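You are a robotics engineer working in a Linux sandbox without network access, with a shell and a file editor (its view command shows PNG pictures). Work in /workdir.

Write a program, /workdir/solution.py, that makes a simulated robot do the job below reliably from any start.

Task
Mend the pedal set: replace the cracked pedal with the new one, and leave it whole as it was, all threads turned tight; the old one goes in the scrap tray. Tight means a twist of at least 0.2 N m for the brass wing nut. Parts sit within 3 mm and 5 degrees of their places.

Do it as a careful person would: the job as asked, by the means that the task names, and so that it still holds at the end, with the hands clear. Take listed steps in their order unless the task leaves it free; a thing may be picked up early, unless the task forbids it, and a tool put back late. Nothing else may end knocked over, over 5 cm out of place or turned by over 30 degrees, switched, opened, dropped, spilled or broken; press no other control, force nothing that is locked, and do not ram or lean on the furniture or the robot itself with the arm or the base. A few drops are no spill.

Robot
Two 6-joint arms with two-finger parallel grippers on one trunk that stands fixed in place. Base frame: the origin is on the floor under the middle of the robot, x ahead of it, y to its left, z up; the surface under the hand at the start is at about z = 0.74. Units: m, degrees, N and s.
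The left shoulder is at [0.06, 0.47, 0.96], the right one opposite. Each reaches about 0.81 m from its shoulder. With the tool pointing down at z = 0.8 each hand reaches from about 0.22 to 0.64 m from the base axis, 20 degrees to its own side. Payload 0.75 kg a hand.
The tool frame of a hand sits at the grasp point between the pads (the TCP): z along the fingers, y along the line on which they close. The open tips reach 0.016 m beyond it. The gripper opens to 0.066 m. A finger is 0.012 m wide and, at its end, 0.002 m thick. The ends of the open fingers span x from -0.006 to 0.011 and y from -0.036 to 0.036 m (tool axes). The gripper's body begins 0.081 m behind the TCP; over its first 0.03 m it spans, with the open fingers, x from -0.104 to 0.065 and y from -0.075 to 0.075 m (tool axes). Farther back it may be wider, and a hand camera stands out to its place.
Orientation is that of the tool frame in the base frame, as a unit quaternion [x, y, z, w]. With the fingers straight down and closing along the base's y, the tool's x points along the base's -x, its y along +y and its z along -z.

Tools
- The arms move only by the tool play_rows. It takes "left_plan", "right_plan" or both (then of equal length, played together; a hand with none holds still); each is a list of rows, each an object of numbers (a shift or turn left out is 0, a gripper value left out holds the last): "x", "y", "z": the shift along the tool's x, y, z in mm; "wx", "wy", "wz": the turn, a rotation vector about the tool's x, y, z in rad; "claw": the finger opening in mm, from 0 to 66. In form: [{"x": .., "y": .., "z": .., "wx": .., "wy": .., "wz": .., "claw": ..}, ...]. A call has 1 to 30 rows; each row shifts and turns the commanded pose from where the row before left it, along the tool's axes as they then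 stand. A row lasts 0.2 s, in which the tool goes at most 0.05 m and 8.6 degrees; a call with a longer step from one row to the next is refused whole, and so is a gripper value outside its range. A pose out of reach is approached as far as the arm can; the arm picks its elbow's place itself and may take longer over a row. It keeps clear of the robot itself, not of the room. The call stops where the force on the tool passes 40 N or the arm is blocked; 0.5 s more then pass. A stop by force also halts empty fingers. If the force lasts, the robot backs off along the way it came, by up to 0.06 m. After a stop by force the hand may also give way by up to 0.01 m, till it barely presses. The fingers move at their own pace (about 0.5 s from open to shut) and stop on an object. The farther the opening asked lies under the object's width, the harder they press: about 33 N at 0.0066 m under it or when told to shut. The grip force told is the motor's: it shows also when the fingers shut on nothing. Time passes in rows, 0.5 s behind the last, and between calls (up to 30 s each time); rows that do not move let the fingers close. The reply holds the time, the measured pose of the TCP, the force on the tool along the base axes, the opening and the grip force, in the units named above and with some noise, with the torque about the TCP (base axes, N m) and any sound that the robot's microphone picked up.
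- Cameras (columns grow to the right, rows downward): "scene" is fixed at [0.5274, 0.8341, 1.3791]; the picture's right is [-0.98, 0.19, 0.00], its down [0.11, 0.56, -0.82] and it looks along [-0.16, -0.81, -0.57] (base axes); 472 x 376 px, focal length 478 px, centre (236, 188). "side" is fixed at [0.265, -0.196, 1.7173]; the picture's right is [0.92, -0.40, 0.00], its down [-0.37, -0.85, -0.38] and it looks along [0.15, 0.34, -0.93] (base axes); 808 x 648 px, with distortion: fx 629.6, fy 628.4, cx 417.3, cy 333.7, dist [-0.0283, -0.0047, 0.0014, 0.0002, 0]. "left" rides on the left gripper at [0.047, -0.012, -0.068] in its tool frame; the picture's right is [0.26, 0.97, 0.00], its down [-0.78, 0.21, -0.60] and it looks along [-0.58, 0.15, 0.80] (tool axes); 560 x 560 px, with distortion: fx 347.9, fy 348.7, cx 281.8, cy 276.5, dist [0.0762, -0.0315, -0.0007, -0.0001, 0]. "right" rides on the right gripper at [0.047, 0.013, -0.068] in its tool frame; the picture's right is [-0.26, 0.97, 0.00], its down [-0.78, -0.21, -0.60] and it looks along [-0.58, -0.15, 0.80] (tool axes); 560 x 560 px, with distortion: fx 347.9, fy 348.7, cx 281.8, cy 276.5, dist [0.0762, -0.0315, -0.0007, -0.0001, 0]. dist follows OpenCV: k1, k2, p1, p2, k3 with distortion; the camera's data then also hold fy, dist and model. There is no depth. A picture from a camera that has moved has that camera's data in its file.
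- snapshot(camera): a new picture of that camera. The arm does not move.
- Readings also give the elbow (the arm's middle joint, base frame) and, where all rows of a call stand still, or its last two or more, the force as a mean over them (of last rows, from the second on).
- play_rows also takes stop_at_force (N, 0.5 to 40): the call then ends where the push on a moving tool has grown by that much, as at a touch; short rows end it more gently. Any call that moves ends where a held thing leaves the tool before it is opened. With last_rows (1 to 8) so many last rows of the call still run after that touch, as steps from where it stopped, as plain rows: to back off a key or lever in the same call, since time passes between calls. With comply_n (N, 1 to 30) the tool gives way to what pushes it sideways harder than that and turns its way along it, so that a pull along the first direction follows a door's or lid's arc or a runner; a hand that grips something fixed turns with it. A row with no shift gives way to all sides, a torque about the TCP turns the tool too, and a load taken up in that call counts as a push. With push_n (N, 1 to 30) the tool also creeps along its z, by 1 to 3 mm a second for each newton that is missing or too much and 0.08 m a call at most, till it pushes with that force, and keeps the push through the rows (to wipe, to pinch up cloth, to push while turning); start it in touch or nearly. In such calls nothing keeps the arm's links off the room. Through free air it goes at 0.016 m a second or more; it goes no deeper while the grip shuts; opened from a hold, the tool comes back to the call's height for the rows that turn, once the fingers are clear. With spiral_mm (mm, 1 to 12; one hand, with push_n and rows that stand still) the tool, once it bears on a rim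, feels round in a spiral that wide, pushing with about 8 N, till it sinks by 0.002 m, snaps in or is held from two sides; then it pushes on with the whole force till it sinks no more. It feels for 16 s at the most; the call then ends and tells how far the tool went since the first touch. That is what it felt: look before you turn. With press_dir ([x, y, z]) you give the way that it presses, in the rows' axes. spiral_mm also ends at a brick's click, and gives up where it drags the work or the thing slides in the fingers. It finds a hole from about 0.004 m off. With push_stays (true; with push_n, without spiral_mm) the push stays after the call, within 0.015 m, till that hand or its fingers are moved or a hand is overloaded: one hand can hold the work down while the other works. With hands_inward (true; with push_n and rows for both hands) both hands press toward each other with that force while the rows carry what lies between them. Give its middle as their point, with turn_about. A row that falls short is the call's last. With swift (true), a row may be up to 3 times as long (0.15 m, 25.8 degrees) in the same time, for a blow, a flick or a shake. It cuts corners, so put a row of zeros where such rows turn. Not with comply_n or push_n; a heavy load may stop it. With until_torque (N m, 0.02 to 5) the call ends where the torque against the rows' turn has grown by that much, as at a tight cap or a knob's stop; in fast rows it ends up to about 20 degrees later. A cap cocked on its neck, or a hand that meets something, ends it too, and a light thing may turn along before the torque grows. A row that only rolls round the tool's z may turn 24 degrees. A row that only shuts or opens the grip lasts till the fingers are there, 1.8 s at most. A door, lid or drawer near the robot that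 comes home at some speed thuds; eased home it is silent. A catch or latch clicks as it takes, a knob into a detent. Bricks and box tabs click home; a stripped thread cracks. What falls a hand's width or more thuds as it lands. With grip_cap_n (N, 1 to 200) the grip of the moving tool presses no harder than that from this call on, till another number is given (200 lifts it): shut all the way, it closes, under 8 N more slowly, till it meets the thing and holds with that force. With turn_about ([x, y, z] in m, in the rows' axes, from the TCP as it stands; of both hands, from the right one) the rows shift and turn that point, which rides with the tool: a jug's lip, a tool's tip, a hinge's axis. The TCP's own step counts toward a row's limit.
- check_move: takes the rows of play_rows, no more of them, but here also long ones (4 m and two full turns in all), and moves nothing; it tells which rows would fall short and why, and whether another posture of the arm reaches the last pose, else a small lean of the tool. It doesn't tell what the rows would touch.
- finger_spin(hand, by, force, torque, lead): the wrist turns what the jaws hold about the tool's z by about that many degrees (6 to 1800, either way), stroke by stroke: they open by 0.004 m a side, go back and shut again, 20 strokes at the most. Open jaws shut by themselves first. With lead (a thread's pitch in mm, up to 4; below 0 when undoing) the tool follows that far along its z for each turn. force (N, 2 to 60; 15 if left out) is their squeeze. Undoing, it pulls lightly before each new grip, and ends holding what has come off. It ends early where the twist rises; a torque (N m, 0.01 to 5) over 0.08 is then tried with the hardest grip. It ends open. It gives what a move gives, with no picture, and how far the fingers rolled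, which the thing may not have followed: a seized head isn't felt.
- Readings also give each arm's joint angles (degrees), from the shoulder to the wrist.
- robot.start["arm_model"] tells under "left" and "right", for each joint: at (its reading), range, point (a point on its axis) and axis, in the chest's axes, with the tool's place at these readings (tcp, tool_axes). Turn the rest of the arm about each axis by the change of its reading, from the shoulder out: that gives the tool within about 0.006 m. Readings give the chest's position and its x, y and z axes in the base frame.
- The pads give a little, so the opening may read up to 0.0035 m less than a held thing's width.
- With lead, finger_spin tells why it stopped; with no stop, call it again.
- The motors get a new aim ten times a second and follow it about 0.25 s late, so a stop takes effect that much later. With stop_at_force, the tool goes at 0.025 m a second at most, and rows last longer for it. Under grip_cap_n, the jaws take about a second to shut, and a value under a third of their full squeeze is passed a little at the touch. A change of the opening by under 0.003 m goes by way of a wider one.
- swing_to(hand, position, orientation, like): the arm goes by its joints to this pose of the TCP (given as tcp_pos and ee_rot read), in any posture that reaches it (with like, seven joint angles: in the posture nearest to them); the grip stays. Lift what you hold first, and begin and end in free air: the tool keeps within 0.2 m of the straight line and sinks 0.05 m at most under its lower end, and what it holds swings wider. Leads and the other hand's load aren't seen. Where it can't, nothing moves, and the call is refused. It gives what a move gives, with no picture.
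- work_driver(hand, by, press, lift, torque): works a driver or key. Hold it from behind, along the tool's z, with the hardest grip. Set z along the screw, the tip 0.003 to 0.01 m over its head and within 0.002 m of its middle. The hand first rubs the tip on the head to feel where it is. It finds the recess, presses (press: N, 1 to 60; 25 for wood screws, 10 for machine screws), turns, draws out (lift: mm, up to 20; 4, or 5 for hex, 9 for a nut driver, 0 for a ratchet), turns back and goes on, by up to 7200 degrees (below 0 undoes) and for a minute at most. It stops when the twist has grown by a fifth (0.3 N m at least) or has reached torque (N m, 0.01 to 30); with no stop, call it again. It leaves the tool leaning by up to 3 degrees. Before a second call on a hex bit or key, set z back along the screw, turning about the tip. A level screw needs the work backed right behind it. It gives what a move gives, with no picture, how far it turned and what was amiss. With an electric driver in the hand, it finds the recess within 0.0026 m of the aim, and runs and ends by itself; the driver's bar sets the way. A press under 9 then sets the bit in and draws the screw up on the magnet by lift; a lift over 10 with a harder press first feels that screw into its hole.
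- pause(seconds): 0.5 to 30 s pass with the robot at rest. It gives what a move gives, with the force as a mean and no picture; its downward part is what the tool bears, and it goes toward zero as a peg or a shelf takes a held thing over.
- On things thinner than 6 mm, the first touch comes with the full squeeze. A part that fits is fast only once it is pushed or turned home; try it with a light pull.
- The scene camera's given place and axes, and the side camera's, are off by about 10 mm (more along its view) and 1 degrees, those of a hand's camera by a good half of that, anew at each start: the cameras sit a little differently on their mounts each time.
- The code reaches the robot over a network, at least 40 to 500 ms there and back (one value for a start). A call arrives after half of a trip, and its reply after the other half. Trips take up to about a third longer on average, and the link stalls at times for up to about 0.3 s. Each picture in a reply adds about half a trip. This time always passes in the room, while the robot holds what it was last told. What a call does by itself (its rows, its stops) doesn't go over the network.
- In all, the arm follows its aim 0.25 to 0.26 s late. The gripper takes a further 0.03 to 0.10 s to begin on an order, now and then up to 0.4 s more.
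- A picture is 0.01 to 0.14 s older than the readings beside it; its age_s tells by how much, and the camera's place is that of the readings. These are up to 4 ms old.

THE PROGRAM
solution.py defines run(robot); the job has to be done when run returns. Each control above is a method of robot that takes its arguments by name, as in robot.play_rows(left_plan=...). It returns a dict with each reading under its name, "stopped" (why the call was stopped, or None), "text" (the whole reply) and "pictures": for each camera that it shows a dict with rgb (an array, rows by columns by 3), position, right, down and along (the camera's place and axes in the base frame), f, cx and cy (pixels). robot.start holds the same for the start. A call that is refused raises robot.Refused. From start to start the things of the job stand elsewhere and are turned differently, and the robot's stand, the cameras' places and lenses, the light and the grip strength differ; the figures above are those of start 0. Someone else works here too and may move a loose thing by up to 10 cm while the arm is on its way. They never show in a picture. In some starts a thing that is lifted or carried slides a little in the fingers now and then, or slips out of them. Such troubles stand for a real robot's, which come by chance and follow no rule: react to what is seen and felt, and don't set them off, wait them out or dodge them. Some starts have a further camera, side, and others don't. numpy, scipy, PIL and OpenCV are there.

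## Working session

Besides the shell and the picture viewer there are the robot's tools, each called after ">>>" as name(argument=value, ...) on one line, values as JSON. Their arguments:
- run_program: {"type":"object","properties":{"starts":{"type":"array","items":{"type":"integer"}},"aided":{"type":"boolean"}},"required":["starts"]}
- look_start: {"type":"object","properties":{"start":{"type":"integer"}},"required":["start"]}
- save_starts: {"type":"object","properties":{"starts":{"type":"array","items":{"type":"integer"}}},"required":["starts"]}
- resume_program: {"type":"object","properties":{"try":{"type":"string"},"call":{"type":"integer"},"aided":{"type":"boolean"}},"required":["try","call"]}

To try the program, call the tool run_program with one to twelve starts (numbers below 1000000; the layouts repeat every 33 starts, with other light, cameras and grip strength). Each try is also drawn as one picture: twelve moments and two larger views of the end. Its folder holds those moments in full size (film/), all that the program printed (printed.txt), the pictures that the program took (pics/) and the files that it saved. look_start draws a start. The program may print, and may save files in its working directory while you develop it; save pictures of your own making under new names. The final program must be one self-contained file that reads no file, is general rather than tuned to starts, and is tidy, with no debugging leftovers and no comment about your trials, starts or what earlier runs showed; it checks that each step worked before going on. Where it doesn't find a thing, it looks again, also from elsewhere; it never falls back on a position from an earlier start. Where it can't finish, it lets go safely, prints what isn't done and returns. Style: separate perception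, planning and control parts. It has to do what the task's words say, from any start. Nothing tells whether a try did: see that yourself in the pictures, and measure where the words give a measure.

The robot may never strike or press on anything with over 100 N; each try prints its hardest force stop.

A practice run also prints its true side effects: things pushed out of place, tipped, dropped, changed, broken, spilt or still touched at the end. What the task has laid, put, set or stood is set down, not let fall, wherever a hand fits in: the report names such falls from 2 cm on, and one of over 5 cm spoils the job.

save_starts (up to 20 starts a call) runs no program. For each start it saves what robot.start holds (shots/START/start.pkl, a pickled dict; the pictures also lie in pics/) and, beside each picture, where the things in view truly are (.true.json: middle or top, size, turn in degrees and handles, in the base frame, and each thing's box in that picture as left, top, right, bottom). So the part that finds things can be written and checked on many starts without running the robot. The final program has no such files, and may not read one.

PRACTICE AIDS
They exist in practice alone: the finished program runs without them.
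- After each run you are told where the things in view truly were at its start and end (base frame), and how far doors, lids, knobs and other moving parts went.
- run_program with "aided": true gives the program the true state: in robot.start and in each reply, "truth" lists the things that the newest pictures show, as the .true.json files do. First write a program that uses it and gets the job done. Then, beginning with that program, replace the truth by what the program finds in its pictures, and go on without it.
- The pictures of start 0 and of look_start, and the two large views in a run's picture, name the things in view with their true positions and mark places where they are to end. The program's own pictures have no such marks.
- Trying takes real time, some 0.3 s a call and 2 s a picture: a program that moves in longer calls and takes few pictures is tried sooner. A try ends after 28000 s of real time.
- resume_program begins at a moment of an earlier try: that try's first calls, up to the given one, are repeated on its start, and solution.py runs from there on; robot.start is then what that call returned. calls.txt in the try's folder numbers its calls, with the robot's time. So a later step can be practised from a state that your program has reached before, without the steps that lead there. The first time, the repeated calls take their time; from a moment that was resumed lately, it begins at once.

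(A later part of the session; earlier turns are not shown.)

```bash
cd /workdir && cat src/h_planning.py
```

```text
# ======================================================================================
# Planning: viewpoints, grips, places and routes
# ======================================================================================

HOVER = 0.055
CLEAR_HEIGHT = BENCH + HANDLE_TOP + 0.02
EASY_REACH = 0.47
RUN_IN = 0.045
HAND_BODY = slice(16, None)         # those of the hand's points that are not on the fingers
ON, OFF = 1, -1
SQUARE_YAWS = rad([0, 90, 180, -90])
HAND_FOR = {"cover": "left", "bar": "left", "left nut": "left", "right nut": "right",
            "old pedal": "right", "new pedal": "right"}


def hand_points(width):
    """Points on the fingers, the camera and the gripper's body, in tool axes."""
    fingers = [(x, side * (width / 2 + out), z) for side in (-1, 1)
               for z, out, ends in ((FINGER_TIP, 0.001, (-0.005, 0.008)),
                                    (0.0, 0.009, (-0.009, 0.011)),
                                    (-0.03, 0.022, (-0.02, 0.018)),
                                    (-0.06, 0.035, (-0.03, 0.025))) for x in ends]
    camera = list(product((0.03, 0.07), (-0.035, 0.0, 0.035), [-0.055]))
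    body = list(product(np.linspace(-0.104, 0.065, 6), np.linspace(-0.075, 0.075, 5), [-0.081]))
    return np.array(fingers + camera + body)


def gap_to(points, things):
    """The least distance from the points to the solids of the things."""
    least = np.inf
    for shape, pose in things:
        low, high = np.array(shape.solids).transpose(1, 0, 2)
        p = apply(inv(pose), points)[:, None]
        outside = np.maximum(np.maximum(low - p, p - high), 0)
        least = min(least, np.linalg.norm(outside, axis=2).min())
    return least


def overhang(T):
    """How far the hand reaches over the back of the zone, where an instruction card leans."""
    points = apply(T, hand_points(OPEN))
    return max(0.0, (points[:, 0] - 0.62 - 0.36 * (points[:, 2] - BENCH)).max())


def viewpoints(arm, target, distances, pitches, leans):
    """Tool poses in free air from which the camera has the target above the fingertips."""
    for yaw, distance, pitch, lean in product(range(-180, 180, 20), distances, pitches, leans):
        R = downward([0, 0, 0], rad(yaw), rad(pitch))[:3, :3] @ rotation([rad(lean), 0, 0])
        T = frame(R, target - R @ apply(arm.mount, distance * unit([0, -0.2, 1])))
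        if (arm.chain.stretch(T) < -0.012 and T[0, 3] > 0.2 and not overhang(T)
                and apply(T, hand_points(OPEN))[:, 2].min() > CLEAR_HEIGHT):
            yield T


def overviews(arm, points, distance):
    """Viewpoints that show the points well, the best first, each from another side."""
    def cost(T):
        uv = arm.lens.pixels(apply(inv(T @ arm.mount), points))
        sight = points.mean(0) - apply(T, arm.mount[:3, 3])
        turn = norm(rotvec(T[:3, :3].T @ now[:3, :3]))
        return (-4 * sample(arm.lens.free, uv).mean() + unit(sight)[2] + 2 * norm(sight)
                + 0.15 * turn)

    now, given = arm.pose, []
    choices = viewpoints(arm, points.mean(0), (distance, 1.25 * distance), (-12, 0, 12, 24, 34),
                         (-15, 0, 15))
    for T in sorted(choices, key=cost):
        if all(abs(wrap(yaw_of(T) - yaw)) > rad(50) for yaw in given) and arm.margin(T) > 0.01:
            given.append(yaw_of(T))
            yield T


def calibration_views(arm, target, count=6):
    """The viewpoints that tell most about the joints' offsets, in a handy order."""
    def knowledge(T):
        _, J = arm.chain.forward(arm.solve(T), True)
        turn = J[3:]
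        move = J[:3] + np.cross(turn.T, target - T[:3, 3]).T
        J = np.c_[np.r_[move, turn], np.eye(6)[:, [0, 1, 5]]] / np.repeat([0.0006, 0.003], 3)[:, None]
        return J.T @ J

    choices = list(viewpoints(arm, target, (0.24, 0.3), (0, 14, 26), (-16, 0, 16)))
    choices = [T for T in choices[::max(1, len(choices) // 90)] if arm.margin(T) > 0.012]
    gains = [knowledge(T) for T in choices]
    known, picked = np.diag(np.r_[OFFSET_SPREAD, 1, 1, 1] ** -2.0), []
    while gains and len(picked) < count:
        k = int(np.argmax([np.linalg.slogdet(known + gain)[1] for gain in gains]))
        known = known + gains.pop(k)
        picked.append(choices.pop(k))
    picked.sort(key=lambda T: arm.solve(T)[5])
    return picked if arm.joints[5] < 0 else picked[::-1]


def grips(kind, pitches=(0,), leans=(0,), alongs=(0.0,), flip_cost=0.0):
    """Ways to hold a thing, each with its cost: the tool's pose in the thing's frame."""
    pads = shift(z=FINGER_TIP - 0.004)
    lowest = apply(kind.grip, hand_points(kind.opening))[:, 2].min()
    for flip, pitch, lean, along in product((0, 1), pitches, leans, alongs):
        turn = rotation([0, 0, flip * np.pi]) @ rotation([0, rad(pitch), 0])
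        grip = kind.grip @ shift(along) @ pads @ frame(turn @ rotation([rad(lean), 0, 0])) @ inv(pads)
        sunk = lowest - apply(grip, hand_points(kind.opening))[:, 2].min()
        yield (flip * flip_cost + (abs(pitch) + 3 * abs(lean)) / 15 + abs(along) / 0.05,
               raised(grip, max(0.0, sunk - 0.0005)))


def nut_grips(sense, pitches=(0,)):
    """The grips on the hub's flats that suit turning it on or off."""
    return [(cost, level(0, 0, 0, -sense * FLATS) @ grip) for cost, grip in grips(NUT, pitches)]


def grip_works(arm, kind, T, things, clearance=0.004):
    if max(arm.chain.stretch(T), arm.chain.stretch(raised(T, HOVER))) > -0.005:
        return False
    points = apply(T, hand_points(kind.opening))
    return (points[HAND_BODY, 2].min() > BENCH + 0.012 and gap_to(points, things) > clearance
            and arm.margin(T) > 0.005)


def choose_grip(arm, kind, choices, stations, clearance=0.004):
    """The cheapest grip that works at each station (a pose, the things round it), with its cost."""
    best = (np.inf, None)
    for cost, grip in sorted(choices, key=lambda choice: choice[0]):
        if cost < best[0] and all(grip_works(arm, kind, pose @ grip, things, clearance)
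                                  for pose, things in stations):
            rolls = np.array([arm.solve(pose @ grip)[5] for pose, _ in stations])
            cost += (0.3 * abs(np.diff(rolls)).sum() + 0.05 * abs(rolls[0] - arm.joints[5])
                     + 60 * max(overhang(pose @ grip) for pose, _ in stations))
            best = min(best, (cost, grip), key=lambda choice: choice[0])
    return best


def places(bench, arm, kind, things, source, yaws, least=0.011):
    """Poses on the bench with room for a thing and in easy reach, the best first."""
    room, found = bench.room(things), []
    half = int(np.linalg.norm(kind.shape.corners[..., :2], axis=2).max() / bench.CELL) + 2
    for yaw in yaws:
        turned = level(0, 0, 0, yaw)
        mask = fill_hulls(np.zeros((2 * half + 1,) * 2, np.uint8),
                          apply(turned, kind.shape.corners)[..., :2] / bench.CELL + half)
        gap = cv2.erode(room, mask, borderValue=0)[::2, ::2]
        spots, gap = bench.grid[::2, ::2][gap > least], gap[gap > least]
        reach = np.linalg.norm((spots + apply(turned, kind.grip[:3, 3]) - arm.chain.shoulder)[:, :2],
                               axis=1)
        cost = (3 * np.maximum(reach - EASY_REACH, 0) + 8 * np.maximum(0.025 - gap, 0)
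                + np.linalg.norm(spots[:, :2] - source[:2, 3], axis=1)
                + 0.02 * abs(wrap(yaw - yaw_of(source))))
        found += [(c, *spot, yaw) for c, spot in zip(cost, spots)]
    found = np.array(sorted(found)).reshape(-1, 5)[:, 1:]
    while len(found):
        yield level(*found[0])
        found = found[abs(found - found[0]).max(1) > 0.01]


def plan_spots(scene, arms, names, things, fingers, clearance):
    """For each of the parts a spot to wait on and the grip to bring it there, or None.

    `fingers` holds the points where a hand will be at work; the spots keep clear of them.
    """
    if not names:
        return {}
    name, tried = names[0], []
    arm, kind, source = arms[HAND_FOR[name]], KINDS[name], scene.pose(name)
    uses = [nut_grips(OFF), nut_grips(ON)] if kind is NUT else [list(grips(kind))]
    for spot in islice(places(scene.bench, arm, kind, things, source, SQUARE_YAWS), 400):
        if (any(norm((spot - other)[:2, 3]) < 0.02 for other in tried)
                or any(gap_to(points, [(kind.shape, spot)]) < 0.008 for points in fingers)):
            continue
        found = [choose_grip(arm, kind, choices, [(source, []), (spot, things)], clearance)[1]
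                 for choices in uses]
        if all(grip is not None for grip in found):
            more = [apply(spot @ grip, hand_points(kind.opening)) for grip in found]
            rest = plan_spots(scene, arms, names[1:], things + [(kind.shape, spot)], fingers + more,
                              clearance)
            if rest is not None:
                return {name: (spot, found[0]), **rest}
            tried.append(spot)
            if len(tried) == 2 * len(names):
                break
    return None


def curve(start, goal, bends=(0, 0, 0)):
    """Poses close together from start to goal; `bends` make x, y or the turn come early or late."""
    move = np.r_[(goal - start)[:2, 3], wrap(yaw_of(goal) - yaw_of(start))]
    t = np.linspace(0, 1, int(max(norm(move[:2]) / 0.02, abs(move[2]) / rad(4))) + 2)[:, None]
    return [level(*(start[:2, 3] + [x, y]), BENCH, yaw_of(start) + turn)
            for x, y, turn in (t + np.array(bends) * t * (1 - t)) * move]


def gaps_along(bench, room, shape, route):
    return np.array([room[bench.footprint([(shape, pose)]) > 0].min(initial=1.0) for pose in route])


def best_route(bench, start, goal, things):
    """A roomy way to slide the housing, and the least gap along it.

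    The housing turns easily only while it slides, and stops where it should only at the end of
    an even sweep: so the turn is spread over the way, which ends with a straight run-in.
    """
    def cost(route):
        steps = np.array([untwist(inv(a) @ b) for a, b in zip(route, route[1:])])
        lengths = np.linalg.norm(steps[:, :2], axis=1)
        lack = np.maximum(0.03 - gaps_along(bench, room, HOUSING.shape, route), 0)
        return (1e4 * (lack ** 2).max() + 1e4 * (lack ** 2).mean() + 8 * lengths.sum()
                + 0.1 * (abs(steps[:, 5]) / (lengths + 0.002)).max())

    room = bench.room(things, edge=False)
    nearest = min(start[0, 3], goal[0, 3]) - 0.001
    corners = [shift(*way) @ goal for way in circle(RUN_IN, 8) if goal[0, 3] + way[0] > nearest]
    route = min((curve(start, corner, bends) + curve(corner, goal)[1:] for corner in corners
                 for bends in product((0, -1, 1), (0, -1, 1), (0, -0.6, 0.6))), key=cost)
    return route, gaps_along(bench, room, HOUSING.shape, route).min()


def work_pose(scene, right):
    """Where the housing is in reach of both hands, with room for a pedal beside the tray."""
    tray_edge = apply(scene.poses["tray"], TRAY.shape.corners)[..., 1].max()
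    pose = level(max(0.355, scene.bench.front + HALF_WIDTH + 0.015),
                 np.clip(tray_edge + 0.225, 0.025, 0.095), BENCH, -np.pi / 2)
    while max(right.chain.stretch(raised(pose @ scene.seat(name) @ KINDS[name].grip, HOVER))
              for name in ("right nut", "new pedal")) > -0.013 and pose[1, 3] > -0.02:
        pose = shift(y=-0.002) @ pose
    return pose


def plan_lift(scene, arms, name, first, suits):
    """Hand, grip and goal for lifting a part to a place that `suits`, or None.

    The places in `first` are tried before all others.
    """
    kind, pose, things = KINDS[name], scene.poses[name], scene.things(name)
    obstacles = things + scene.bench.clutter()
    yaws = rad([-90, 90, -80, 100, -100, 80]) if kind is PEDAL else SQUARE_YAWS
    ways = nut_grips(ON, range(-30, 31, 10)) if kind is NUT else [
        *grips(kind, range(-30, 31, 10), alongs=(0, -0.012, 0.012, -0.025, 0.025))]
    for clearance, hand in product((0.004, 0.001), sorted(arms, key=lambda h: h != HAND_FOR[name])):
        arm = arms[hand]
        choices = [way for way in ways if grip_works(arm, kind, pose @ way[1], obstacles, clearance)]
        goals = places(scene.bench, arms[HAND_FOR[name]], kind, things, pose, yaws)
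        for goal in [*first, *islice(goals, 200)] if choices else ():
            _, grip = choose_grip(arm, kind, choices, [(pose, []), (goal, obstacles)])
            if grip is not None and suits(goal):
                return hand, grip, goal
    return None


def nut_pinch(pose, turn, pitch):
    """The tool's pose for taking a nut however it lies: by its wing tips, or across its hub."""
    middle = apply(pose, [0, 0, 0.0148 if turn % 180 else 0.005])
    ground = apply(pose, NUT.shape.points)[:, 2].min()
    T = downward([0, 0, 0], yaw_of(pose) + rad(turn), rad(pitch))
    low, high = sorted(apply(T, FINGER_EDGES[0] * [1, 0, 1]), key=lambda corner: corner[2])
    pad = low + (high - low) * max(0.18, 0.5 - abs(pitch) / 60)
    return shift(*(middle - pad)[:2], max(ground - 0.0005, middle[2] - 0.004) - low[2]) @ T


def plan_righting(scene, arms, name):
    """Hand, hold, grip and goal that bring a nut into the open, as near upright as can be."""
    pose, things = scene.poses[name], scene.things(name)
    obstacles, plans = things + scene.bench.clutter(), []
    pitches = (0, -12, 12, -24, 24, -35, 35)
    for hand, turn, pitch in product(arms, (0, 90, 180, -90), pitches):
        hold, T = WINGS if turn % 180 else NUT, nut_pinch(pose, turn, pitch)
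        if grip_works(arms[hand], hold, T, obstacles, 0.002) and not overhang(T):
            grip = inv(pose) @ T
            for end in pitches if hold is WINGS else [pitch]:
                tilt = tilt_of(downward([0, 0, 0], 0, rad(end)) @ inv(grip))
                cost = (max(tilt, rad(12)) + 0.1 * rad(abs(pitch) + abs(end))
                        + 0.05 * (hand != HAND_FOR[name]) + 0.02 * abs(arms[hand].solve(T)[5]))
                plans.append((cost, hand, hold, grip, end, tilt < rad(30)))
    for _, hand, hold, grip, end, done in sorted(plans, key=lambda plan: plan[0]):
        arm = arms[hand]
        lying = downward([0, 0, 0], 0, rad(end)) @ inv(grip)
        tips = apply(lying @ grip, FINGER_EDGES[0] * [1, 0, 1])
        lying = shift(*-lying[:2, 3], -np.r_[apply(lying, NUT.shape.points), tips][:, 2].min()) @ lying
        spots = places(scene.bench, arm, NUT, things, pose, [0.0], 0.035)
        for spot, yaw in product(islice(spots, 0, 600, 4), rad(np.arange(0, 360, 30))):
            goal = spot @ level(0, 0, 0, yaw) @ lying
            uses = [goal @ grip] + [nut_pinch(goal, 90, side * 35) for side in (-1, 1) if not done]
            if all(grip_works(arm, WINGS, T, obstacles, 0.008) and not overhang(T) for T in uses):
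                return hand, hold, grip, goal
    return None


def plan_slide(scene, arms, name):
    """Hand, grip and route that slide a part to where its own hand can lift it, or None."""
    def trouble(T):
        far = np.linalg.norm(apply(T, wrists) - chain.shoulder, axis=1).min() - chain.span
        cramped = 0.05 - sample(room, ((apply(T, kind.grip[:3, 3])[:2] - bench.corner) / bench.CELL)[::-1])
        return max(far, -0.04) + max(cramped, 0)

    bench, kind, pose, things = scene.bench, KINDS[name], scene.poses[name], scene.things(name)
    chain = arms[HAND_FOR[name]].chain
    wrists = [apply(raised(grip, HOVER), [0, 0, -chain.hand_length])
              for _, grip in grips(kind, (-20, 0, 20))]
    room, plans = bench.room(things, edge=False), []
    least = min(0.012, *gaps_along(bench, room, kind.shape, [pose]))
    steps = np.arange(-0.14, 0.141, 0.02)
    goals = [shift(x, y) @ pose @ level(0, 0, 0, rad(turn))
             for x, y, turn in product(steps, steps, (0, -20, 20, -40, 40))]
    goals = [(trouble(T) + 0.1 * norm(untwist(inv(pose) @ T) * [1, 1, 0, 0, 0, 0.2]), T)
             for T in goals if trouble(T) < trouble(pose) - 0.008
             and apply(T, kind.shape.corners)[..., 0].min() > bench.corner[0]]
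    goals = [(cost, curve(pose, T)) for cost, T in sorted(goals, key=lambda goal: goal[0])]
    goals = [goal for goal in goals if gaps_along(bench, room, kind.shape, goal[1]).min() >= least]
    choices = sorted(grips(kind, range(-30, 31, 10), (0, -12, 12, -22, 22), kind.alongs),
                     key=lambda choice: choice[0])
    for hand, arm in arms.items():
        usable = (choice for choice in choices if grip_works(arm, kind, pose @ choice[1], things))
        for grip_cost, grip in islice(usable, 12):
            for cost, route in goals:
                if (all(grip_works(arm, kind, T @ grip, things) for T in route[::-3])
                        and abs(arm.solve(route[-1] @ grip) - arm.solve(pose @ grip))[5] < 2):
                    plans.append((cost + 0.004 * grip_cost, hand, grip, route))
                    break
    return min(plans, key=lambda plan: plan[0])[1:] if plans else None
```

```bash
cd /workdir && cat src/n_skills.py
```

```text
# ======================================================================================
# Control: looking, taking and laying down
# ======================================================================================

CARRY_HEIGHT = BENCH + STUD_TOP + 0.012


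class Hands:
    """Both arms, and what they can do with any of the things."""

    def __init__(self, robot):
        self.scene = Scene()
        self.arms = {hand: Arm(robot, hand) for hand in ("left", "right")}
        self.calibrated = set()
        self.early_views = []           # kept until the two arms agree on where things are
        for hand, arm in self.arms.items():
            view = View(robot.start["pictures"][hand])
            view.joints, view.width = arm.joints, arm.width
            arm.mount = find_mount(hand, [view], arm.width)[0]
            arm.lens = arm.settle(view)

    def park(self, arm):
        T = downward([0.3, arm.chain.shoulder[1], 1.0])
        if norm((T - arm.pose)[:3, 3]) > 0.03:
            arm.travel(T, BENCH + 0.19)

    def use(self, hand):
        """The arm, with the other one out of its way."""
        self.park(self.arms["left" if hand == "right" else "right"])
        return self.arms[hand]

    def look(self, arm, T=None):
        """A view, from T if that is given; it also tells how a held thing now sits."""
        if T is not None:
            arm.travel(T)
            if not arm.load and arm.width < OPEN - 0.003:
                arm.claw(OPEN)
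        view = arm.look()
        view.front = self.scene.bench.front
        if arm.load:
            arm.held = find_held(view, self.scene.kind(arm.load), arm.held)
            hide(view, KINDS[arm.load].shape, view.tool @ arm.held)
        if self.early_views is None:
            self.scene.bench.note(view)
        else:
            self.early_views.append((arm, view))
        return view

    def seek(self, arm, name):
        """Find a thing that stands on the bench."""
        if not self.spot(arm, name):
            raise Stuck(f"the {name} is not to be found")
        return self.scene.poses[name]

    def spot(self, arm, name):
        """Look for a thing on the bench, where it was or else anywhere in the zone; True if found."""
        kind, guess = self.scene.kind(name), self.scene.poses.get(name)
        jitter = STEADY if arm.hand in self.calibrated else SHAKY
        turn = rad(80) if guess is not None and name in ("housing", "cover") else np.pi
        if guess is None and (seen := find(arm.lens, kind, jitter=SHAKY)):
            guess = seen.pose
        patch = np.array(list(product((-0.13, 0.13), (-0.13, 0.0, 0.13), [0.0])))
        stations = sorted((np.array([0.45, y, BENCH]) for y in (-0.26, -0.03, 0.2)),
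                          key=lambda p: abs(p[1] - (arm.chain.shoulder[1] / 2 if guess is None
                                                    else guess[1, 3])))
        aimed = guess is not None
        for _ in range(7):
            if not aimed and not stations:
                break
            points = (apply(guess, kind.shape.corners).reshape(-1, 3) if aimed
                      else stations.pop(0) + patch)
            distance = 0.17 if kind is NUT and aimed else 0.29
            seen = None
            for T in islice(overviews(arm, points, distance), 2):
                seen = find(self.look(arm, T), kind, guess, 0.13 if aimed else 0.25, turn, jitter,
                            self.scene.twins(name))
                if seen:
                    break
            if DEBUG: print(' seek', name, aimed, seen and (seen.pose[:2, 3] * 1e3, '%.1f' % np.degrees(yaw_of(seen.pose)), '%.2f' % seen.whole))
            if seen and (seen.whole > 0.85 or aimed and norm((seen.pose - guess)[:2, 3]) < 0.02):
                self.scene.poses[name] = seen.pose
                self.scene.bench.claim(kind.shape, seen.pose)
                return True
            aimed, guess = seen is not None, seen.pose if seen else guess
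        return False

    def search(self, arm, name, near):
        """Look round about a pose for a part that may lie anyhow and on anything; True if found."""
        def views_of(points, distance, count):
            views = [self.look(arm, T) for T in islice(overviews(arm, points, distance), count)]
            for view, twin in product(views, scene.twins(name)):
                hide(view, kind.shape, twin)
            return views

        scene, kind = self.scene, KINDS[name]
        patch = plane_grid((-0.1, -0.1), (0.11, 0.11), 0.1, BENCH + 0.03).reshape(-1, 3)
        views = views_of(patch + [*near[:2, 3], 0], 0.29, 3)
        pose = find_fallen(views, kind, near, 0.12) if views else None
        if pose is not None and kind is NUT:
            views += views_of(apply(pose, kind.shape.corners).reshape(-1, 3), 0.17, 2)
            pose = find_fallen(views, kind, pose, 0.02)
        if pose is not None:
            scene.note_fallen(name, pose)
        return pose is not None

    def find_again(self, arm, name, last):
        """See where a part has come to lie that was last known to be at a pose."""
        scene = self.scene
        scene.forget(name)
        if self.search(arm, name, last):
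            return
        scene.poses[name] = upright(last)
        if self.spot(arm, name):
            last = scene.poses[name]
            if KINDS[name] is not NUT or self.search(arm, name, last):
                return
        for aside in circle(0.15, 6):
            if self.search(self.use("left" if last[1, 3] + aside[1] > 0 else "right"), name,
                           shift(*aside) @ last):
                return
        raise Stuck(f"the {name} is not to be found")

    def locate(self, name):
        """Look anew where a loose part lies."""
        arm, last = self.use(HAND_FOR[name]), self.scene.poses[name]
        if lies_flat(last) and not self.spot(arm, name):
            self.find_again(arm, name, last)

    def calibrate(self, arm, name):
        """Learn the camera's mount and the joints' offsets from views all round a thing."""
        kind = self.scene.kind(name)
        for _ in range(3):
            guess = self.seek(arm, name)
            views = [self.look(arm, T) for T in calibration_views(arm, apply(guess, [0, 0, 0.04]))]
            if len(views) < 4:
                break
            arm.mount = find_mount(arm.hand, views, arm.width)[0]
            result = find_offsets(arm.chain, arm.mount, arm.offsets,
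                                  [arm.settle(view) for view in views], kind, guess)
            if result:
                arm.offsets, self.scene.poses[name] = result
                self.calibrated.add(arm.hand)
                return [arm.settle(view) for view in views]
        raise Stuck(f"the {arm.hand} hand's camera gives no steady view of the {name}")

    def agree(self, name, seen_by):
        """Let both arms see one thing, and set their first joints' offsets so that they agree.

        `seen_by` tells for each thing which hand has found it.
        """
        scene, arms = self.scene, self.arms
        right = self.seek(self.use("right"), name)
        left = self.seek(self.use("left"), name)
        turns = first_joint_offsets([arms["left"].chain, arms["right"].chain], [left, right])
        if turns is None:
            raise Retry(f"the hands do not agree where the {name} is")
        moves = {}
        for hand, turn in zip(("left", "right"), turns):
            before = arms[hand].pose
            arms[hand].offsets[0] += turn
            moves[hand] = arms[hand].pose @ inv(before)
        for thing, hand in {**seen_by, name: "left"}.items():
            scene.poses[thing] = moves[hand] @ scene.poses[thing]

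    def map_bench(self):
        """Find the bench's front edge, and begin the map of the bench with the views so far."""
        scene, arm = self.scene, self.use("left")
        strip = np.array(list(product((0.2, 0.33), (0.0, 0.15, 0.3), [BENCH])))
        further = overviews(arm, strip, 0.29)
        while not (front := front_edge([arm.settle(view) for arm, view in self.early_views])):
            if (T := next(further, None)) is None:
                raise Stuck("the edge of the bench is not to be found")
            self.look(arm, T)
        scene.bench = BenchMap(front)
        for shape, pose in scene.things():
            scene.bench.claim(shape, pose)
        for _, view in self.early_views:
            view.front = front
            scene.bench.note(view)
        self.early_views = None

    def sight(self, view, name, guess):
        """The exact pose of a thing in a close view, if it is about where it was, or None."""
        kind = self.scene.kind(name)
        if name == "housing":
            pose, fit = track([view], kind.shape, guess, (20, 12, 8, 5, 3, 2))
            if DEBUG: print('  track share %.2f n %d' % (fit.share, fit.count), fit.x * 1e3, fit.spread * 1e3)
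            return pose if fit.share > 0.6 and fit.count > 30 else None
        if name in self.scene.holds or not lies_flat(guess):
            pose, fit = track_freely([view], kind.shape.plain(), guess, 0.001, (12, 8, 5, 3, 2))
            if DEBUG: print('  track freely %.2f n %d' % (fit.share, fit.count), fit.x * 1e3, fit.spread * 1e3)
            return pose if fit.share > 0.5 and fit.count > 20 else None
        seen = find(view, kind, guess, 0.02, rad(12))
        if DEBUG and seen: print('  recheck', name, untwist(inv(guess) @ seen.pose)[[0, 1, 5]] * 1e3)
        return seen.pose if seen and apart(seen.pose, guess) < 0.012 + 0.03 * (kind is NUT) else None

    def still_there(self, arm, name):
        """Look from close by whether a thing rests where it was, and note its exact place."""
        scene = self.scene
        whole = "housing" if name in scene.seated else name
        for _ in range(3):
            view, guess = self.look(arm), scene.poses[whole]
            if (pose := self.sight(view, whole, guess)) is None:
                break
            scene.poses[whole] = pose
            if norm((pose - guess)[:2, 3]) < 0.0025:
                break
        if pose is None and whole != "housing" and (name in scene.holds or not lies_flat(guess)):
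            raise Lost(arm, name, guess)
        if pose is None:
            hover, width = arm.pose, arm.width
            if not self.spot(arm, whole) or norm(
                    untwist(inv(guess) @ scene.poses[whole]) * [1, 1, 1, 0.1, 0.1, 0.1]) > 0.006:
                return False
            arm.claw(min(width, OPEN))
            arm.travel(hover)
        return name == whole or KINDS[name] is not NUT or self.nut_as_known(arm, view, name)

    def nut_as_known(self, arm, view, name):
        """Note exactly how a nut sits on its stud; True if its wings point the way they did."""
        scene, guess = self.scene, self.scene.pose(name)
        pose = find_seated_nut(view, guess)
        if pose is None or norm((pose - scene.place(name))[:2, 3]) > 0.005:
            raise Lost(arm, name, guess)
        scene.askew[name] = inv(scene.place(name)) @ pose
        return abs(yaw_of(inv(guess) @ pose)) < rad(15)

    def reach_round(self, arm, name, grip):
        """Bring the open fingers round a thing."""
        arm.claw(self.scene.kind(name).opening)
        arm.travel(raised(self.scene.pose(name) @ grip, HOVER))
        if not self.still_there(arm, name):
            raise Retry(f"the {name} was not where it had been")
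        T = self.scene.pose(name) @ grip
        arm.go(raised(T, 0.022), within=0.0012)
        arm.strain[:] = 0
        arm.go(T, step=0.006)
        if not arm.stopped and arm.miss(T) < 0.008:
            arm.go(T, within=0.001, step=0.006)
        if DEBUG: print('  reach', name, untwist(inv(T) @ arm.pose) * 1e3)
        if arm.stopped or arm.miss(T) > 0.004:
            arm.relax()
            arm.go(raised(T, HOVER), step=0.02)
            raise Retry(f"the fingers do not get round the {name}")

    def pinch(self, arm, name):
        """Shut the fingers, and make sure that the thing is between them."""
        arm.claw(0)
        arm.strain[:] = 0
        if DEBUG > 1: print('  width', arm.width)
        if abs(arm.width - self.scene.kind(name).width) > 0.003:
            self.let_go(arm, name)
            raise Retry(f"the fingers did not get the {name}")

    def grasp(self, arm, name, grip):
        self.reach_round(arm, name, grip)
        self.pinch(arm, name)
        held, wanted = inv(arm.pose) @ self.scene.pose(name), inv(grip)
        arm.held = shift(held[0, 3] - wanted[0, 3], 0, held[2, 3] - wanted[2, 3]) @ wanted
        if (KINDS[name] is not NUT and name not in self.scene.seated
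                and held_elsewhere(arm.look(), KINDS[name], arm.held)):
            self.let_go(arm, name)
            raise Retry(f"the {name} was moved as the fingers came")
        arm.load = name

    def let_go(self, arm, name):
        arm.claw(np.clip(arm.width + 0.012, self.scene.kind(name).opening, OPEN))
        arm.go(raised(arm.pose, HOVER), step=0.02)

    def lift(self, arm):
        """Lift what is held straight up, until it is above all else."""
        self.scene.forget(arm.load)
        arm.go(raised(arm.pose, CARRY_HEIGHT - arm.load_bottom), step=0.01)
        self.look(arm)
        self.ease_up(arm, CARRY_HEIGHT)

    def ease_up(self, arm, z):
        """Raise the held part by small steps and keep it level, so that it does not bind."""
        for _ in range(12):
            pose = arm.load_pose
            if arm.load_bottom > z - 0.007:
                return
            goal = level(*pose[:3, 3], yaw_of(pose)) if tilt_of(pose) < rad(12) else pose
            arm.bring(raised(goal, min(0.01, z - arm.load_bottom)), step=0.003)
            if DEBUG: print('   ease', (arm.load_pose - pose)[:3, 3] * 1e3, arm.force)
            if arm.resistance(0) > 0.012:
                arm.relax()
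            self.look(arm)
        name = arm.load
        arm.relax()
        self.let_go(arm, name)
        raise Stuck(f"the {name} has jammed")

    def carry(self, arm, pose):
        """Bring the held thing to a pose, high enough on the way."""
        T = pose @ inv(arm.held)
        bottom = apply(pose, KINDS[arm.load].shape.points)[:, 2].min()
        arm.travel(T, CARRY_HEIGHT + T[2, 3] - bottom, 0.018)

    def lay(self, arm, pose):
        name = arm.load
        self.carry(arm, raised(pose, 0.03))
        self.look(arm)
        arm.bring(raised(pose, 0.008), within=0.0015, step=0.01)
        arm.bring(raised(pose, -0.0005), step=0.003)
        if arm.load_pose[2, 3] - pose[2, 3] > 0.002:
            arm.bring(raised(pose, -0.0005), step=0.003)
        if DEBUG: print('  lay', name, untwist(inv(pose) @ arm.load_pose) * 1e3, arm.force)
        self.scene.poses[name] = pose
        self.let_go(arm, name)

    def move(self, arm, name, grip, goal):
        self.grasp(arm, name, grip)
        self.lift(arm)
        self.lay(arm, goal)

    def slide(self, arm, name, grip, route, within=0.004):
        """Slide a thing over the bench along a route that begins where it lies."""
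        def holding(pose):
            T = pose @ inv(arm.held)
            return raised(T, arm.pose[2, 3] - T[2, 3])

        self.grasp(arm, name, grip)
        off = inv(route[0]) @ self.scene.poses[name]
        way = [pose @ blend(off, np.eye(4), k / len(route)) for k, pose in enumerate(route[1:], 2)]
        for part in np.array_split(way, (len(way) + 1) // 2):
            arm.go_by([holding(pose) for pose in part], step=0.008)
            if DEBUG > 1: print('   slide', untwist(inv(part[-1]) @ arm.load_pose) * 1e3, arm.force, np.degrees(arm.strain), arm.width)
        square, back = arm.held, unit((route[-2] - route[-1])[:3, 3])
        for sweeps_left in range(4, -1, -1) if name == "housing" else ():
            arm.held = inv(arm.pose) @ find_dragged(arm.look(), HOUSING, arm.load_pose)
            if DEBUG: print('  slid', name, untwist(inv(route[-1]) @ arm.load_pose) * 1e3, arm.force, arm.width, arm.resistance(0))
            if (apart(arm.load_pose, route[-1]) < within or not sweeps_left
                    or abs(yaw_of(inv(square) @ arm.held)) > rad(6)):
                break
            run_up = 0.75 * RUN_IN + 2 * min(arm.resistance(0), 0.02)
            arm.go_by([shift(*(run_up * back)) @ holding(route[-1]), holding(route[-1])], step=0.008)
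        self.scene.poses[name] = upright(arm.load_pose)
        arm.relax()
        self.let_go(arm, name)

    def withdraw(self, arm):
        """Draw back a hand that has lost its part."""
        arm.relax()
        arm.claw(np.clip(arm.width, 0.012, OPEN))
        arm.go(raised(arm.pose, HOVER), step=0.02)
```

```bash
cd /workdir && cat src/r_job.py src/o_fitting.py
```

```text
# ======================================================================================
# The job
# ======================================================================================


class Job:
    def __init__(self, robot):
        self.hands = Hands(robot)
        self.scene = self.hands.scene
        self.home = self.work = None
        self.spots = {}

    def steps(self):
        """What is to be done, in order: each step in words, as a method and its arguments."""
        return [("find the things", self.survey),
                ("draw the pedal set and the new pedal within reach", self.arrange),
                ("find room for the parts", self.choose_spots),
                *((f"take off the {name}", self.take_off, name)
                  for name in ("left nut", "right nut", "cover", "bar")),
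                ("put the cracked pedal in the scrap tray", self.scrap_pedal),
                *((f"put in the {name}", self.put_in, name) for name in ("new pedal", "bar", "cover")),
                *((f"screw on the {name}", self.fasten, name) for name in ("left nut", "right nut")),
                ("slide the pedal set back to where it stood", self.restore)]

    def attempt(self, step, *arguments):
        for _ in range(6):
            try:
                return step(*arguments)
            except Retry as trouble:
                reason = str(trouble)
                print(f"again: {reason}")
                self.scene.holds.clear()
                if isinstance(trouble, Lost):
                    if DEBUG: self.lost = (trouble.arm, trouble.name, trouble.last); checkpoint(trouble.arm.robot, self, 'drop%d' % trouble.arm.robot.n)
                    self.hands.withdraw(trouble.arm)
                    self.hands.find_again(trouble.arm, trouble.name, trouble.last)
        raise Stuck(reason)

    def survey(self):
        hands, scene = self.hands, self.scene
        views = hands.calibrate(hands.use("left"), "housing")
        scene.poses["housing"] = right_way_round(views, scene.poses["housing"])
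        dull = [slot for view in views for slot in dull_slots(view, scene.poses["housing"])]
        if len(dull) > 2 and SLOT not in dull:
            raise Stuck("the new pedal is not a spare for the cracked one")
        hands.calibrate(hands.use("right"), "tray")
        hands.seek(hands.use("right"), "new pedal")
        shared = min(("new pedal", "housing"), key=lambda name: abs(scene.poses[name][1, 3]))
        self.attempt(hands.agree, shared, {"housing": "left", "tray": "right", "new pedal": "right"})
        hands.map_bench()
        self.home, self.work = scene.poses["housing"], work_pose(scene, hands.arms["right"])
        if DEBUG: print(' front', scene.bench.front, 'work', self.work[:2, 3] * 1e3)

    def move_housing(self, goal, within):
        """Slide the closed housing to the goal by the cover's handle."""
        hands, scene = self.hands, self.scene
        for _ in range(3):
            start = scene.poses["housing"]
            if apart(start, goal) < within:
                return
            route, gap = best_route(scene.bench, start, goal, scene.things("housing"))
            stations = [(pose, []) for pose in (start, route[len(route) // 2], route[-4], goal)]
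            choices = list(grips(HOUSING, (0, -10, 10, -20, 20), (0, -8, 8)))
            for hand, arm in hands.arms.items():
                if (grip := choose_grip(arm, HOUSING, choices, stations)[1]) is not None:
                    break
            else:
                raise Stuck("the housing is out of reach")
            if DEBUG: print(' route gap', gap, len(route), hand)
            hands.slide(hands.use(hand), "housing", grip, route, 0.8 * within)
            hands.still_there(arm, "housing")
            if DEBUG: print(' housing off', untwist(inv(goal) @ scene.poses["housing"]) * 1e3)
        if apart(scene.poses["housing"], goal) > 0.012:
            raise Retry("the housing has not got to its place")

    def usual_grip(self, name, pose, others, clearance):
        """The grip by which a part's own hand can bring it from a pose to its place, or None."""
        kind = KINDS[name]
        choices = nut_grips(ON) if kind is NUT else grips(kind, flip_cost=3 * (kind is PEDAL))
        stations = [(pose, others)] + [(self.work @ self.scene.seat(name), [])] * (kind is not NUT)
        return choose_grip(self.hands.arms[HAND_FOR[name]], kind, choices, stations, clearance)[1]

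    def fetch(self, name, route=()):
        """Get a loose part to lie where it is easy to take, off the housing's route; True if so."""
        hands, scene, kind = self.hands, self.scene, KINDS[name]
        swept = [(scene.kind("housing").shape, pose) for pose in route]
        spots = [self.spots[name][0] @ turn for turn in (np.eye(4), HALF_TURN)] if name in self.spots else []
        for _ in range(7):
            if name not in scene.seated:
                hands.locate(name)
            if name in scene.seated:
                return True
            pose, later = scene.poses[name], scene.things(name) + swept
            room = scene.bench.distance_from(swept)[scene.bench.footprint([(kind.shape, pose)]) > 0]
            if (lies_flat(pose) and room.min(initial=1) > 0.007
                    and self.usual_grip(name, pose, later, 0.003) is not None):
                return True
            if lies_flat(pose) or tilt_of(pose) < rad(45) and kind is not NUT:
                plan = plan_lift(scene, hands.arms, name, spots,
                                 lambda goal: self.usual_grip(name, goal, later, 0.005) is not None)
                if plan:
                    if DEBUG: print(' lift', plan[0], untwist(inv(kind.grip) @ plan[1]), plan[2][:2, 3], np.degrees(yaw_of(plan[2])))
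                    hands.move(hands.use(plan[0]), name, *plan[1:])
                    continue
            if kind is NUT and (plan := plan_righting(scene, hands.arms, name)):
                hand, scene.holds[name], grip, goal = plan
                if DEBUG: print(' righting', hand, plan[1] is WINGS, np.degrees([tilt_of(pose), tilt_of(goal), tilt_of(pose @ grip), tilt_of(goal @ grip)]), goal[:3, 3] * 1e3)
                hands.move(hands.use(hand), name, grip, goal)
                scene.holds.clear()
                hands.find_again(hands.arms[hand], name, goal)
            elif lies_flat(pose) and (plan := plan_slide(scene, hands.arms, name)):
                if DEBUG: print(' draw', plan[0], untwist(inv(kind.grip) @ plan[1]), plan[2][-1][:2, 3], np.degrees(yaw_of(plan[2][-1])))
                hands.slide(hands.use(plan[0]), name, *plan[1:])
            else:
                break
        return False

    def arrange(self):
        """Bring the new pedal and the housing to where the hands work best."""
        hands, scene = self.hands, self.scene
        plan = (scene.bench, scene.poses["housing"], self.work)
        route, _ = best_route(*plan, scene.things("housing", "new pedal"))
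        fetched = self.fetch("new pedal", route)
        if not fetched and best_route(*plan, scene.things("housing"))[1] < 0.003:
            raise Stuck("the new pedal is in the way and out of reach")
        self.move_housing(self.work, 0.006)
        hands.calibrate(hands.use("right"), "housing")
        if not self.fetch("new pedal", [scene.poses["housing"]]):
            raise Stuck("the new pedal is out of reach")

    def choose_spots(self):
        """Choose where on the bench the parts wait."""
        hands, scene = self.hands, self.scene
        left = hands.use("left")
        patch = np.array(list(product((0.28, 0.45, 0.6), (0.12, 0.24, 0.36), [BENCH])))
        for T in islice(overviews(left, patch, 0.3), 2):
            hands.look(left, T)
        hands.seek(left, "housing")
        pedal = scene.poses["new pedal"]
        grip = self.usual_grip("new pedal", pedal, scene.things("new pedal"), 0.001)
        fingers = [] if grip is None else [apply(pedal @ grip, hand_points(PEDAL.opening))]
        for clearance in (0.011, 0.005):
            self.spots = plan_spots(scene, hands.arms, ("cover", "bar", "left nut", "right nut"),
                                    scene.things(), fingers, clearance)
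            if self.spots:
                if DEBUG: print(' spots', clearance, [(n, s[0][:2, 3], round(np.degrees(yaw_of(s[0])))) for n, s in self.spots.items()])
                return
        raise Stuck("there is no room for the parts")

    def set_aside(self, arm):
        """Lay the held part on its spot, the way round that suits the hand."""
        spot, grip = self.spots[arm.load]
        if yaw_of(inv(grip) @ inv(arm.held)) ** 2 > (np.pi / 2) ** 2 and KINDS[arm.load] is not COVER:
            spot = spot @ HALF_TURN
        self.hands.lay(arm, spot)

    def take_off(self, name):
        hands, scene = self.hands, self.scene
        spot, grip = self.spots[name]
        if name not in scene.seated:
            self.make_ready(name)
        arm = hands.use(HAND_FOR[name])
        if name not in scene.seated:
            if norm((scene.poses[name] - spot)[:2, 3]) < 0.006:
                return
            hands.grasp(arm, name, self.usual_grip(name, scene.poses[name], scene.things(name), 0))
        elif KINDS[name] is NUT:
            unscrew(hands, arm, name)
        else:
            hands.grasp(arm, name, grip)
        hands.lift(arm)
        self.set_aside(arm)

    def scrap_plan(self, name):
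        """The grip that takes a pedal from where it is into the tray, and its pose there."""
        scene, plans = self.scene, []
        others = [] if name in scene.seated else scene.things(name, "tray")
        for yaw in (np.pi / 2, -np.pi / 2):
            inside = scene.poses["tray"] @ level(0, 0, TRAY_FLOOR, yaw) @ shift(-0.0065, 0.03)
            stations = [(scene.pose(name), others), (inside, scene.things(name, "tray"))]
            choices = grips(PEDAL, (0, -10, 10, -20, 20), flip_cost=1)
            plans.append((*choose_grip(self.hands.arms["right"], PEDAL, choices, stations), inside))
        return min(plans, key=lambda plan: plan[0])[1:]

    def scrap_pedal(self):
        hands, scene, name = self.hands, self.scene, "old pedal"
        arm = hands.use("right")
        tray = hands.seek(arm, "tray")
        hands.seek(arm, "housing")
        if name not in scene.seated:
            hands.locate(name)
            if self.scrap_plan(name)[0] is None:
                self.make_ready(name)
        grip, inside = self.scrap_plan(name)
        if grip is None:
            raise Stuck("the tray is out of reach")
        hands.grasp(hands.use("right"), name, grip)
        hands.lift(arm)
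        hands.carry(arm, at_height(inside, CARRY_HEIGHT - BENCH))
        if not is_below(hands.look(arm), TRAY, tray):
            self.fit(arm)
            raise Retry("the tray was not where it had been")
        hands.lay(arm, inside)

    def fit(self, arm):
        name = arm.load
        if not insert(self.hands, arm, np.eye(4)):
            raise Stuck(f"the {name} does not go in")
        self.hands.let_go(arm, name)

    def make_ready(self, name):
        if not self.fetch(name):
            raise Stuck(f"the {name} cannot be taken from where it lies")

    def put_in(self, name):
        hands, scene = self.hands, self.scene
        if name not in scene.seated:
            hands.seek(hands.use(HAND_FOR[name]), "housing")
            self.make_ready(name)
        if name in scene.seated:
            return
        arm, pose = hands.use(HAND_FOR[name]), scene.poses[name]
        hands.grasp(arm, name, self.usual_grip(name, pose, scene.things(name), 0))
        hands.lift(arm)
        start = thread_start(arm, scene.place(name)) if KINDS[name] is NUT else np.eye(4)
        if not insert(hands, arm, start):
            hands.lay(arm, pose)
            raise Retry(f"the {name} does not go in")
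        hands.let_go(arm, name)

    def fasten(self, name):
        self.put_in(name)
        screw_on(self.hands, self.hands.use(HAND_FOR[name]), name)

    def restore(self):
        self.hands.seek(self.hands.use("left"), "housing")
        self.move_housing(self.home, 0.0022)

    def clear_hands(self):
        """Set down what is still held, let go, and draw both hands back."""
        hands, scene = self.hands, self.scene
        for arm in hands.arms.values():
            if arm.load not in (None, "housing"):
                try:
                    hands.lift(arm)
                    pose = upright(arm.load_pose)
                    hands.lay(arm, next(places(scene.bench, arm, KINDS[arm.load], scene.things(),
                                               pose, yaw_of(pose) + SQUARE_YAWS), pose))
                except Lost as trouble:
                    print(f"Besides, {trouble}.")
            arm.load = None
            arm.relax()
            arm.claw(min(arm.width + 0.015, OPEN))
            hands.park(arm)


def run(robot):
    job = Job(robot)
    steps = job.steps()
    try:
        while steps:
            job.attempt(*steps[0][1:])
            steps.pop(0)
    except (Stuck, robot.Refused) as trouble:
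        print(f"Stopped: {trouble}. Not done: {'; '.join(step[0] for step in steps)}.")
    job.clear_hands()


# ======================================================================================
# Control: fitting parts into the housing
# ======================================================================================

# For each kind of part: the narrow places on its way down, each as the height over the bench at
# which it may catch and that at which it is through; and the points of its underside that may.
OVER_STUD = ((STUD_TOP, STUD_TOP - 0.003),)
GATES = {PEDAL: (((RIM_TOP, 0.053), (0.0435, 0.037)), [[0, -0.06, 0], [0, 0.06, 0]]),
         BAR: (OVER_STUD, [[-STUD_X, 0, 0], [STUD_X, 0, 0]]),
         COVER: (OVER_STUD, [[-STUD_X, PIVOT_Y, 0], [STUD_X, PIVOT_Y, 0]]),
         NUT: (OVER_STUD, [[0, 0, 0]])}
SEARCH = np.vstack([np.zeros((2, 2)), circle(0.0012, 6)[[0, 3, 1, 4, 2, 5]]])


def at_height(pose, height):
    return raised(pose, BENCH + height - pose[2, 3])


def load_height(arm):
    return arm.load_pose[2, 3] - BENCH


def aim(hands, arm):
    """With the part over its place, see anew how it is held and where the housing is."""
    scene, view = hands.scene, hands.look(arm)
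    if arm.load != "cover":
        pose, fit = track([view], scene.kind("housing").shape, scene.poses["housing"], (8, 5, 3, 2))
        if DEBUG: print('  aim track share %.2f n %d' % (fit.share, fit.count), fit.x * 1e3, fit.spread * 1e3)
        if fit.share > 0.6 and fit.count > 30:
            scene.poses["housing"] = pose
    if KINDS[arm.load] is NUT and (off := find_stud(view, scene.place(arm.load))) is not None:
        scene.poses["housing"] = shift(*off) @ scene.poses["housing"]


def rub(arm, goal, radius):
    """Move the part once round the goal, bearing lightly on what it has met."""
    T = at_height(goal, load_height(arm) - 0.001) @ inv(arm.held)
    arm.go_by([shift(*step) @ T for step in [*circle(radius, 8), (0, 0)]])


def peck(arm, goal, catch, through):
    """Lower the part at the goal, and where it catches rub it lightly round; True if it went."""
    arm.bring(at_height(goal, catch + 0.003), within=0.0007, step=0.004)
    if DEBUG: print('   above', untwist(inv(at_height(goal, catch)) @ arm.load_pose) * 1e3)
    arm.strain[:] = 0
    arm.bring(at_height(goal, through - 0.002), step=0.002)
    for radius in (0.0015, 0.0025):
        if DEBUG: print('     at', untwist(inv(at_height(goal, catch)) @ arm.load_pose) * 1e3, arm.force)
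        if load_height(arm) >= through:
            rub(arm, goal, radius)
    if load_height(arm) >= through:
        arm.relax()
    return load_height(arm) < through


def swing_in(hands, arm, goal, catch, ends):
    """Make sure that a long part has not caught at one end; swing that end until it drops in."""
    span = norm(np.subtract(*ends))
    for swing in (0.0025, 0.0035, 0.0045, None):
        arm.bring(at_height(goal, catch - 0.0075), step=0.002)
        hands.look(arm)
        heights = apply(arm.load_pose, ends)[:, 2] - BENCH
        if DEBUG: print('   ends', (heights - catch) * 1e3, arm.force)
        if np.ptp(heights) < 0.006 or not swing:
            break
        pivot = shift(*ends[heights.argmin()])
        arm.go_by([at_height(goal, catch - 0.005) @ pivot @ level(0, 0, 0, side * swing / span)
                   @ inv(pivot) @ inv(arm.held) for side in (0, 1, -1, 0)], step=0.0006)
    return np.ptp(heights) < 0.006


def lower_home(arm, goal):
    """Lower a part that is in its guides to the goal, or as far as it goes easily."""
    radii = [0.0025, 0.0015]
    for _ in range(12):
        left, before = arm.load_pose[2, 3] - goal[2, 3], arm.pose
        if left < 0.001:
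            break
        step = min(left + 0.0015, 0.01 if left < 0.03 else 0.005)
        arm.go(raised(before, -step), step=0.003)
        if DEBUG: print('   down %.1f' % (1e3 * (arm.load_pose[2, 3] - goal[2, 3])), arm.force)
        if before[2, 3] - arm.pose[2, 3] < max(0.0005, step - 0.005, step / 4):
            if left < 0.004 or not radii:
                break
            rub(arm, goal, radii.pop())


def insert(hands, arm, offset):
    """Bring the held part to a pose `offset` from its place; True if it got there."""
    scene, name = hands.scene, arm.load
    gates, points = GATES[KINDS[name]]
    over = gates[0][0] + (0.034 if KINDS[name] is NUT else 0.016)

    def passes(gate):
        return (any(peck(arm, shift(*aside) @ seat, *gate) for aside in SEARCH)
                and (gate != gates[0] or len(points) == 1 or swing_in(hands, arm, seat, gate[0], points)))

    hands.carry(arm, at_height(scene.place(name) @ offset, over))
    for _ in range(3):
        aim(hands, arm)
        seat = scene.place(name) @ offset
        if all(map(passes, gates)):
            lower_home(arm, seat)
            hands.look(arm)
            off = apply(arm.load_pose, points) - apply(seat, points)
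            if DEBUG: print('   home', off.ravel() * 1e3)
            if off[:, 2].mean() < 0.004 and off[:, 2].max() < 0.006 and abs(off[:, :2]).max() < 0.0065:
                scene.seated.add(name)
                scene.askew[name] = offset
                return True
        hands.ease_up(arm, BENCH + over)
    return False
```

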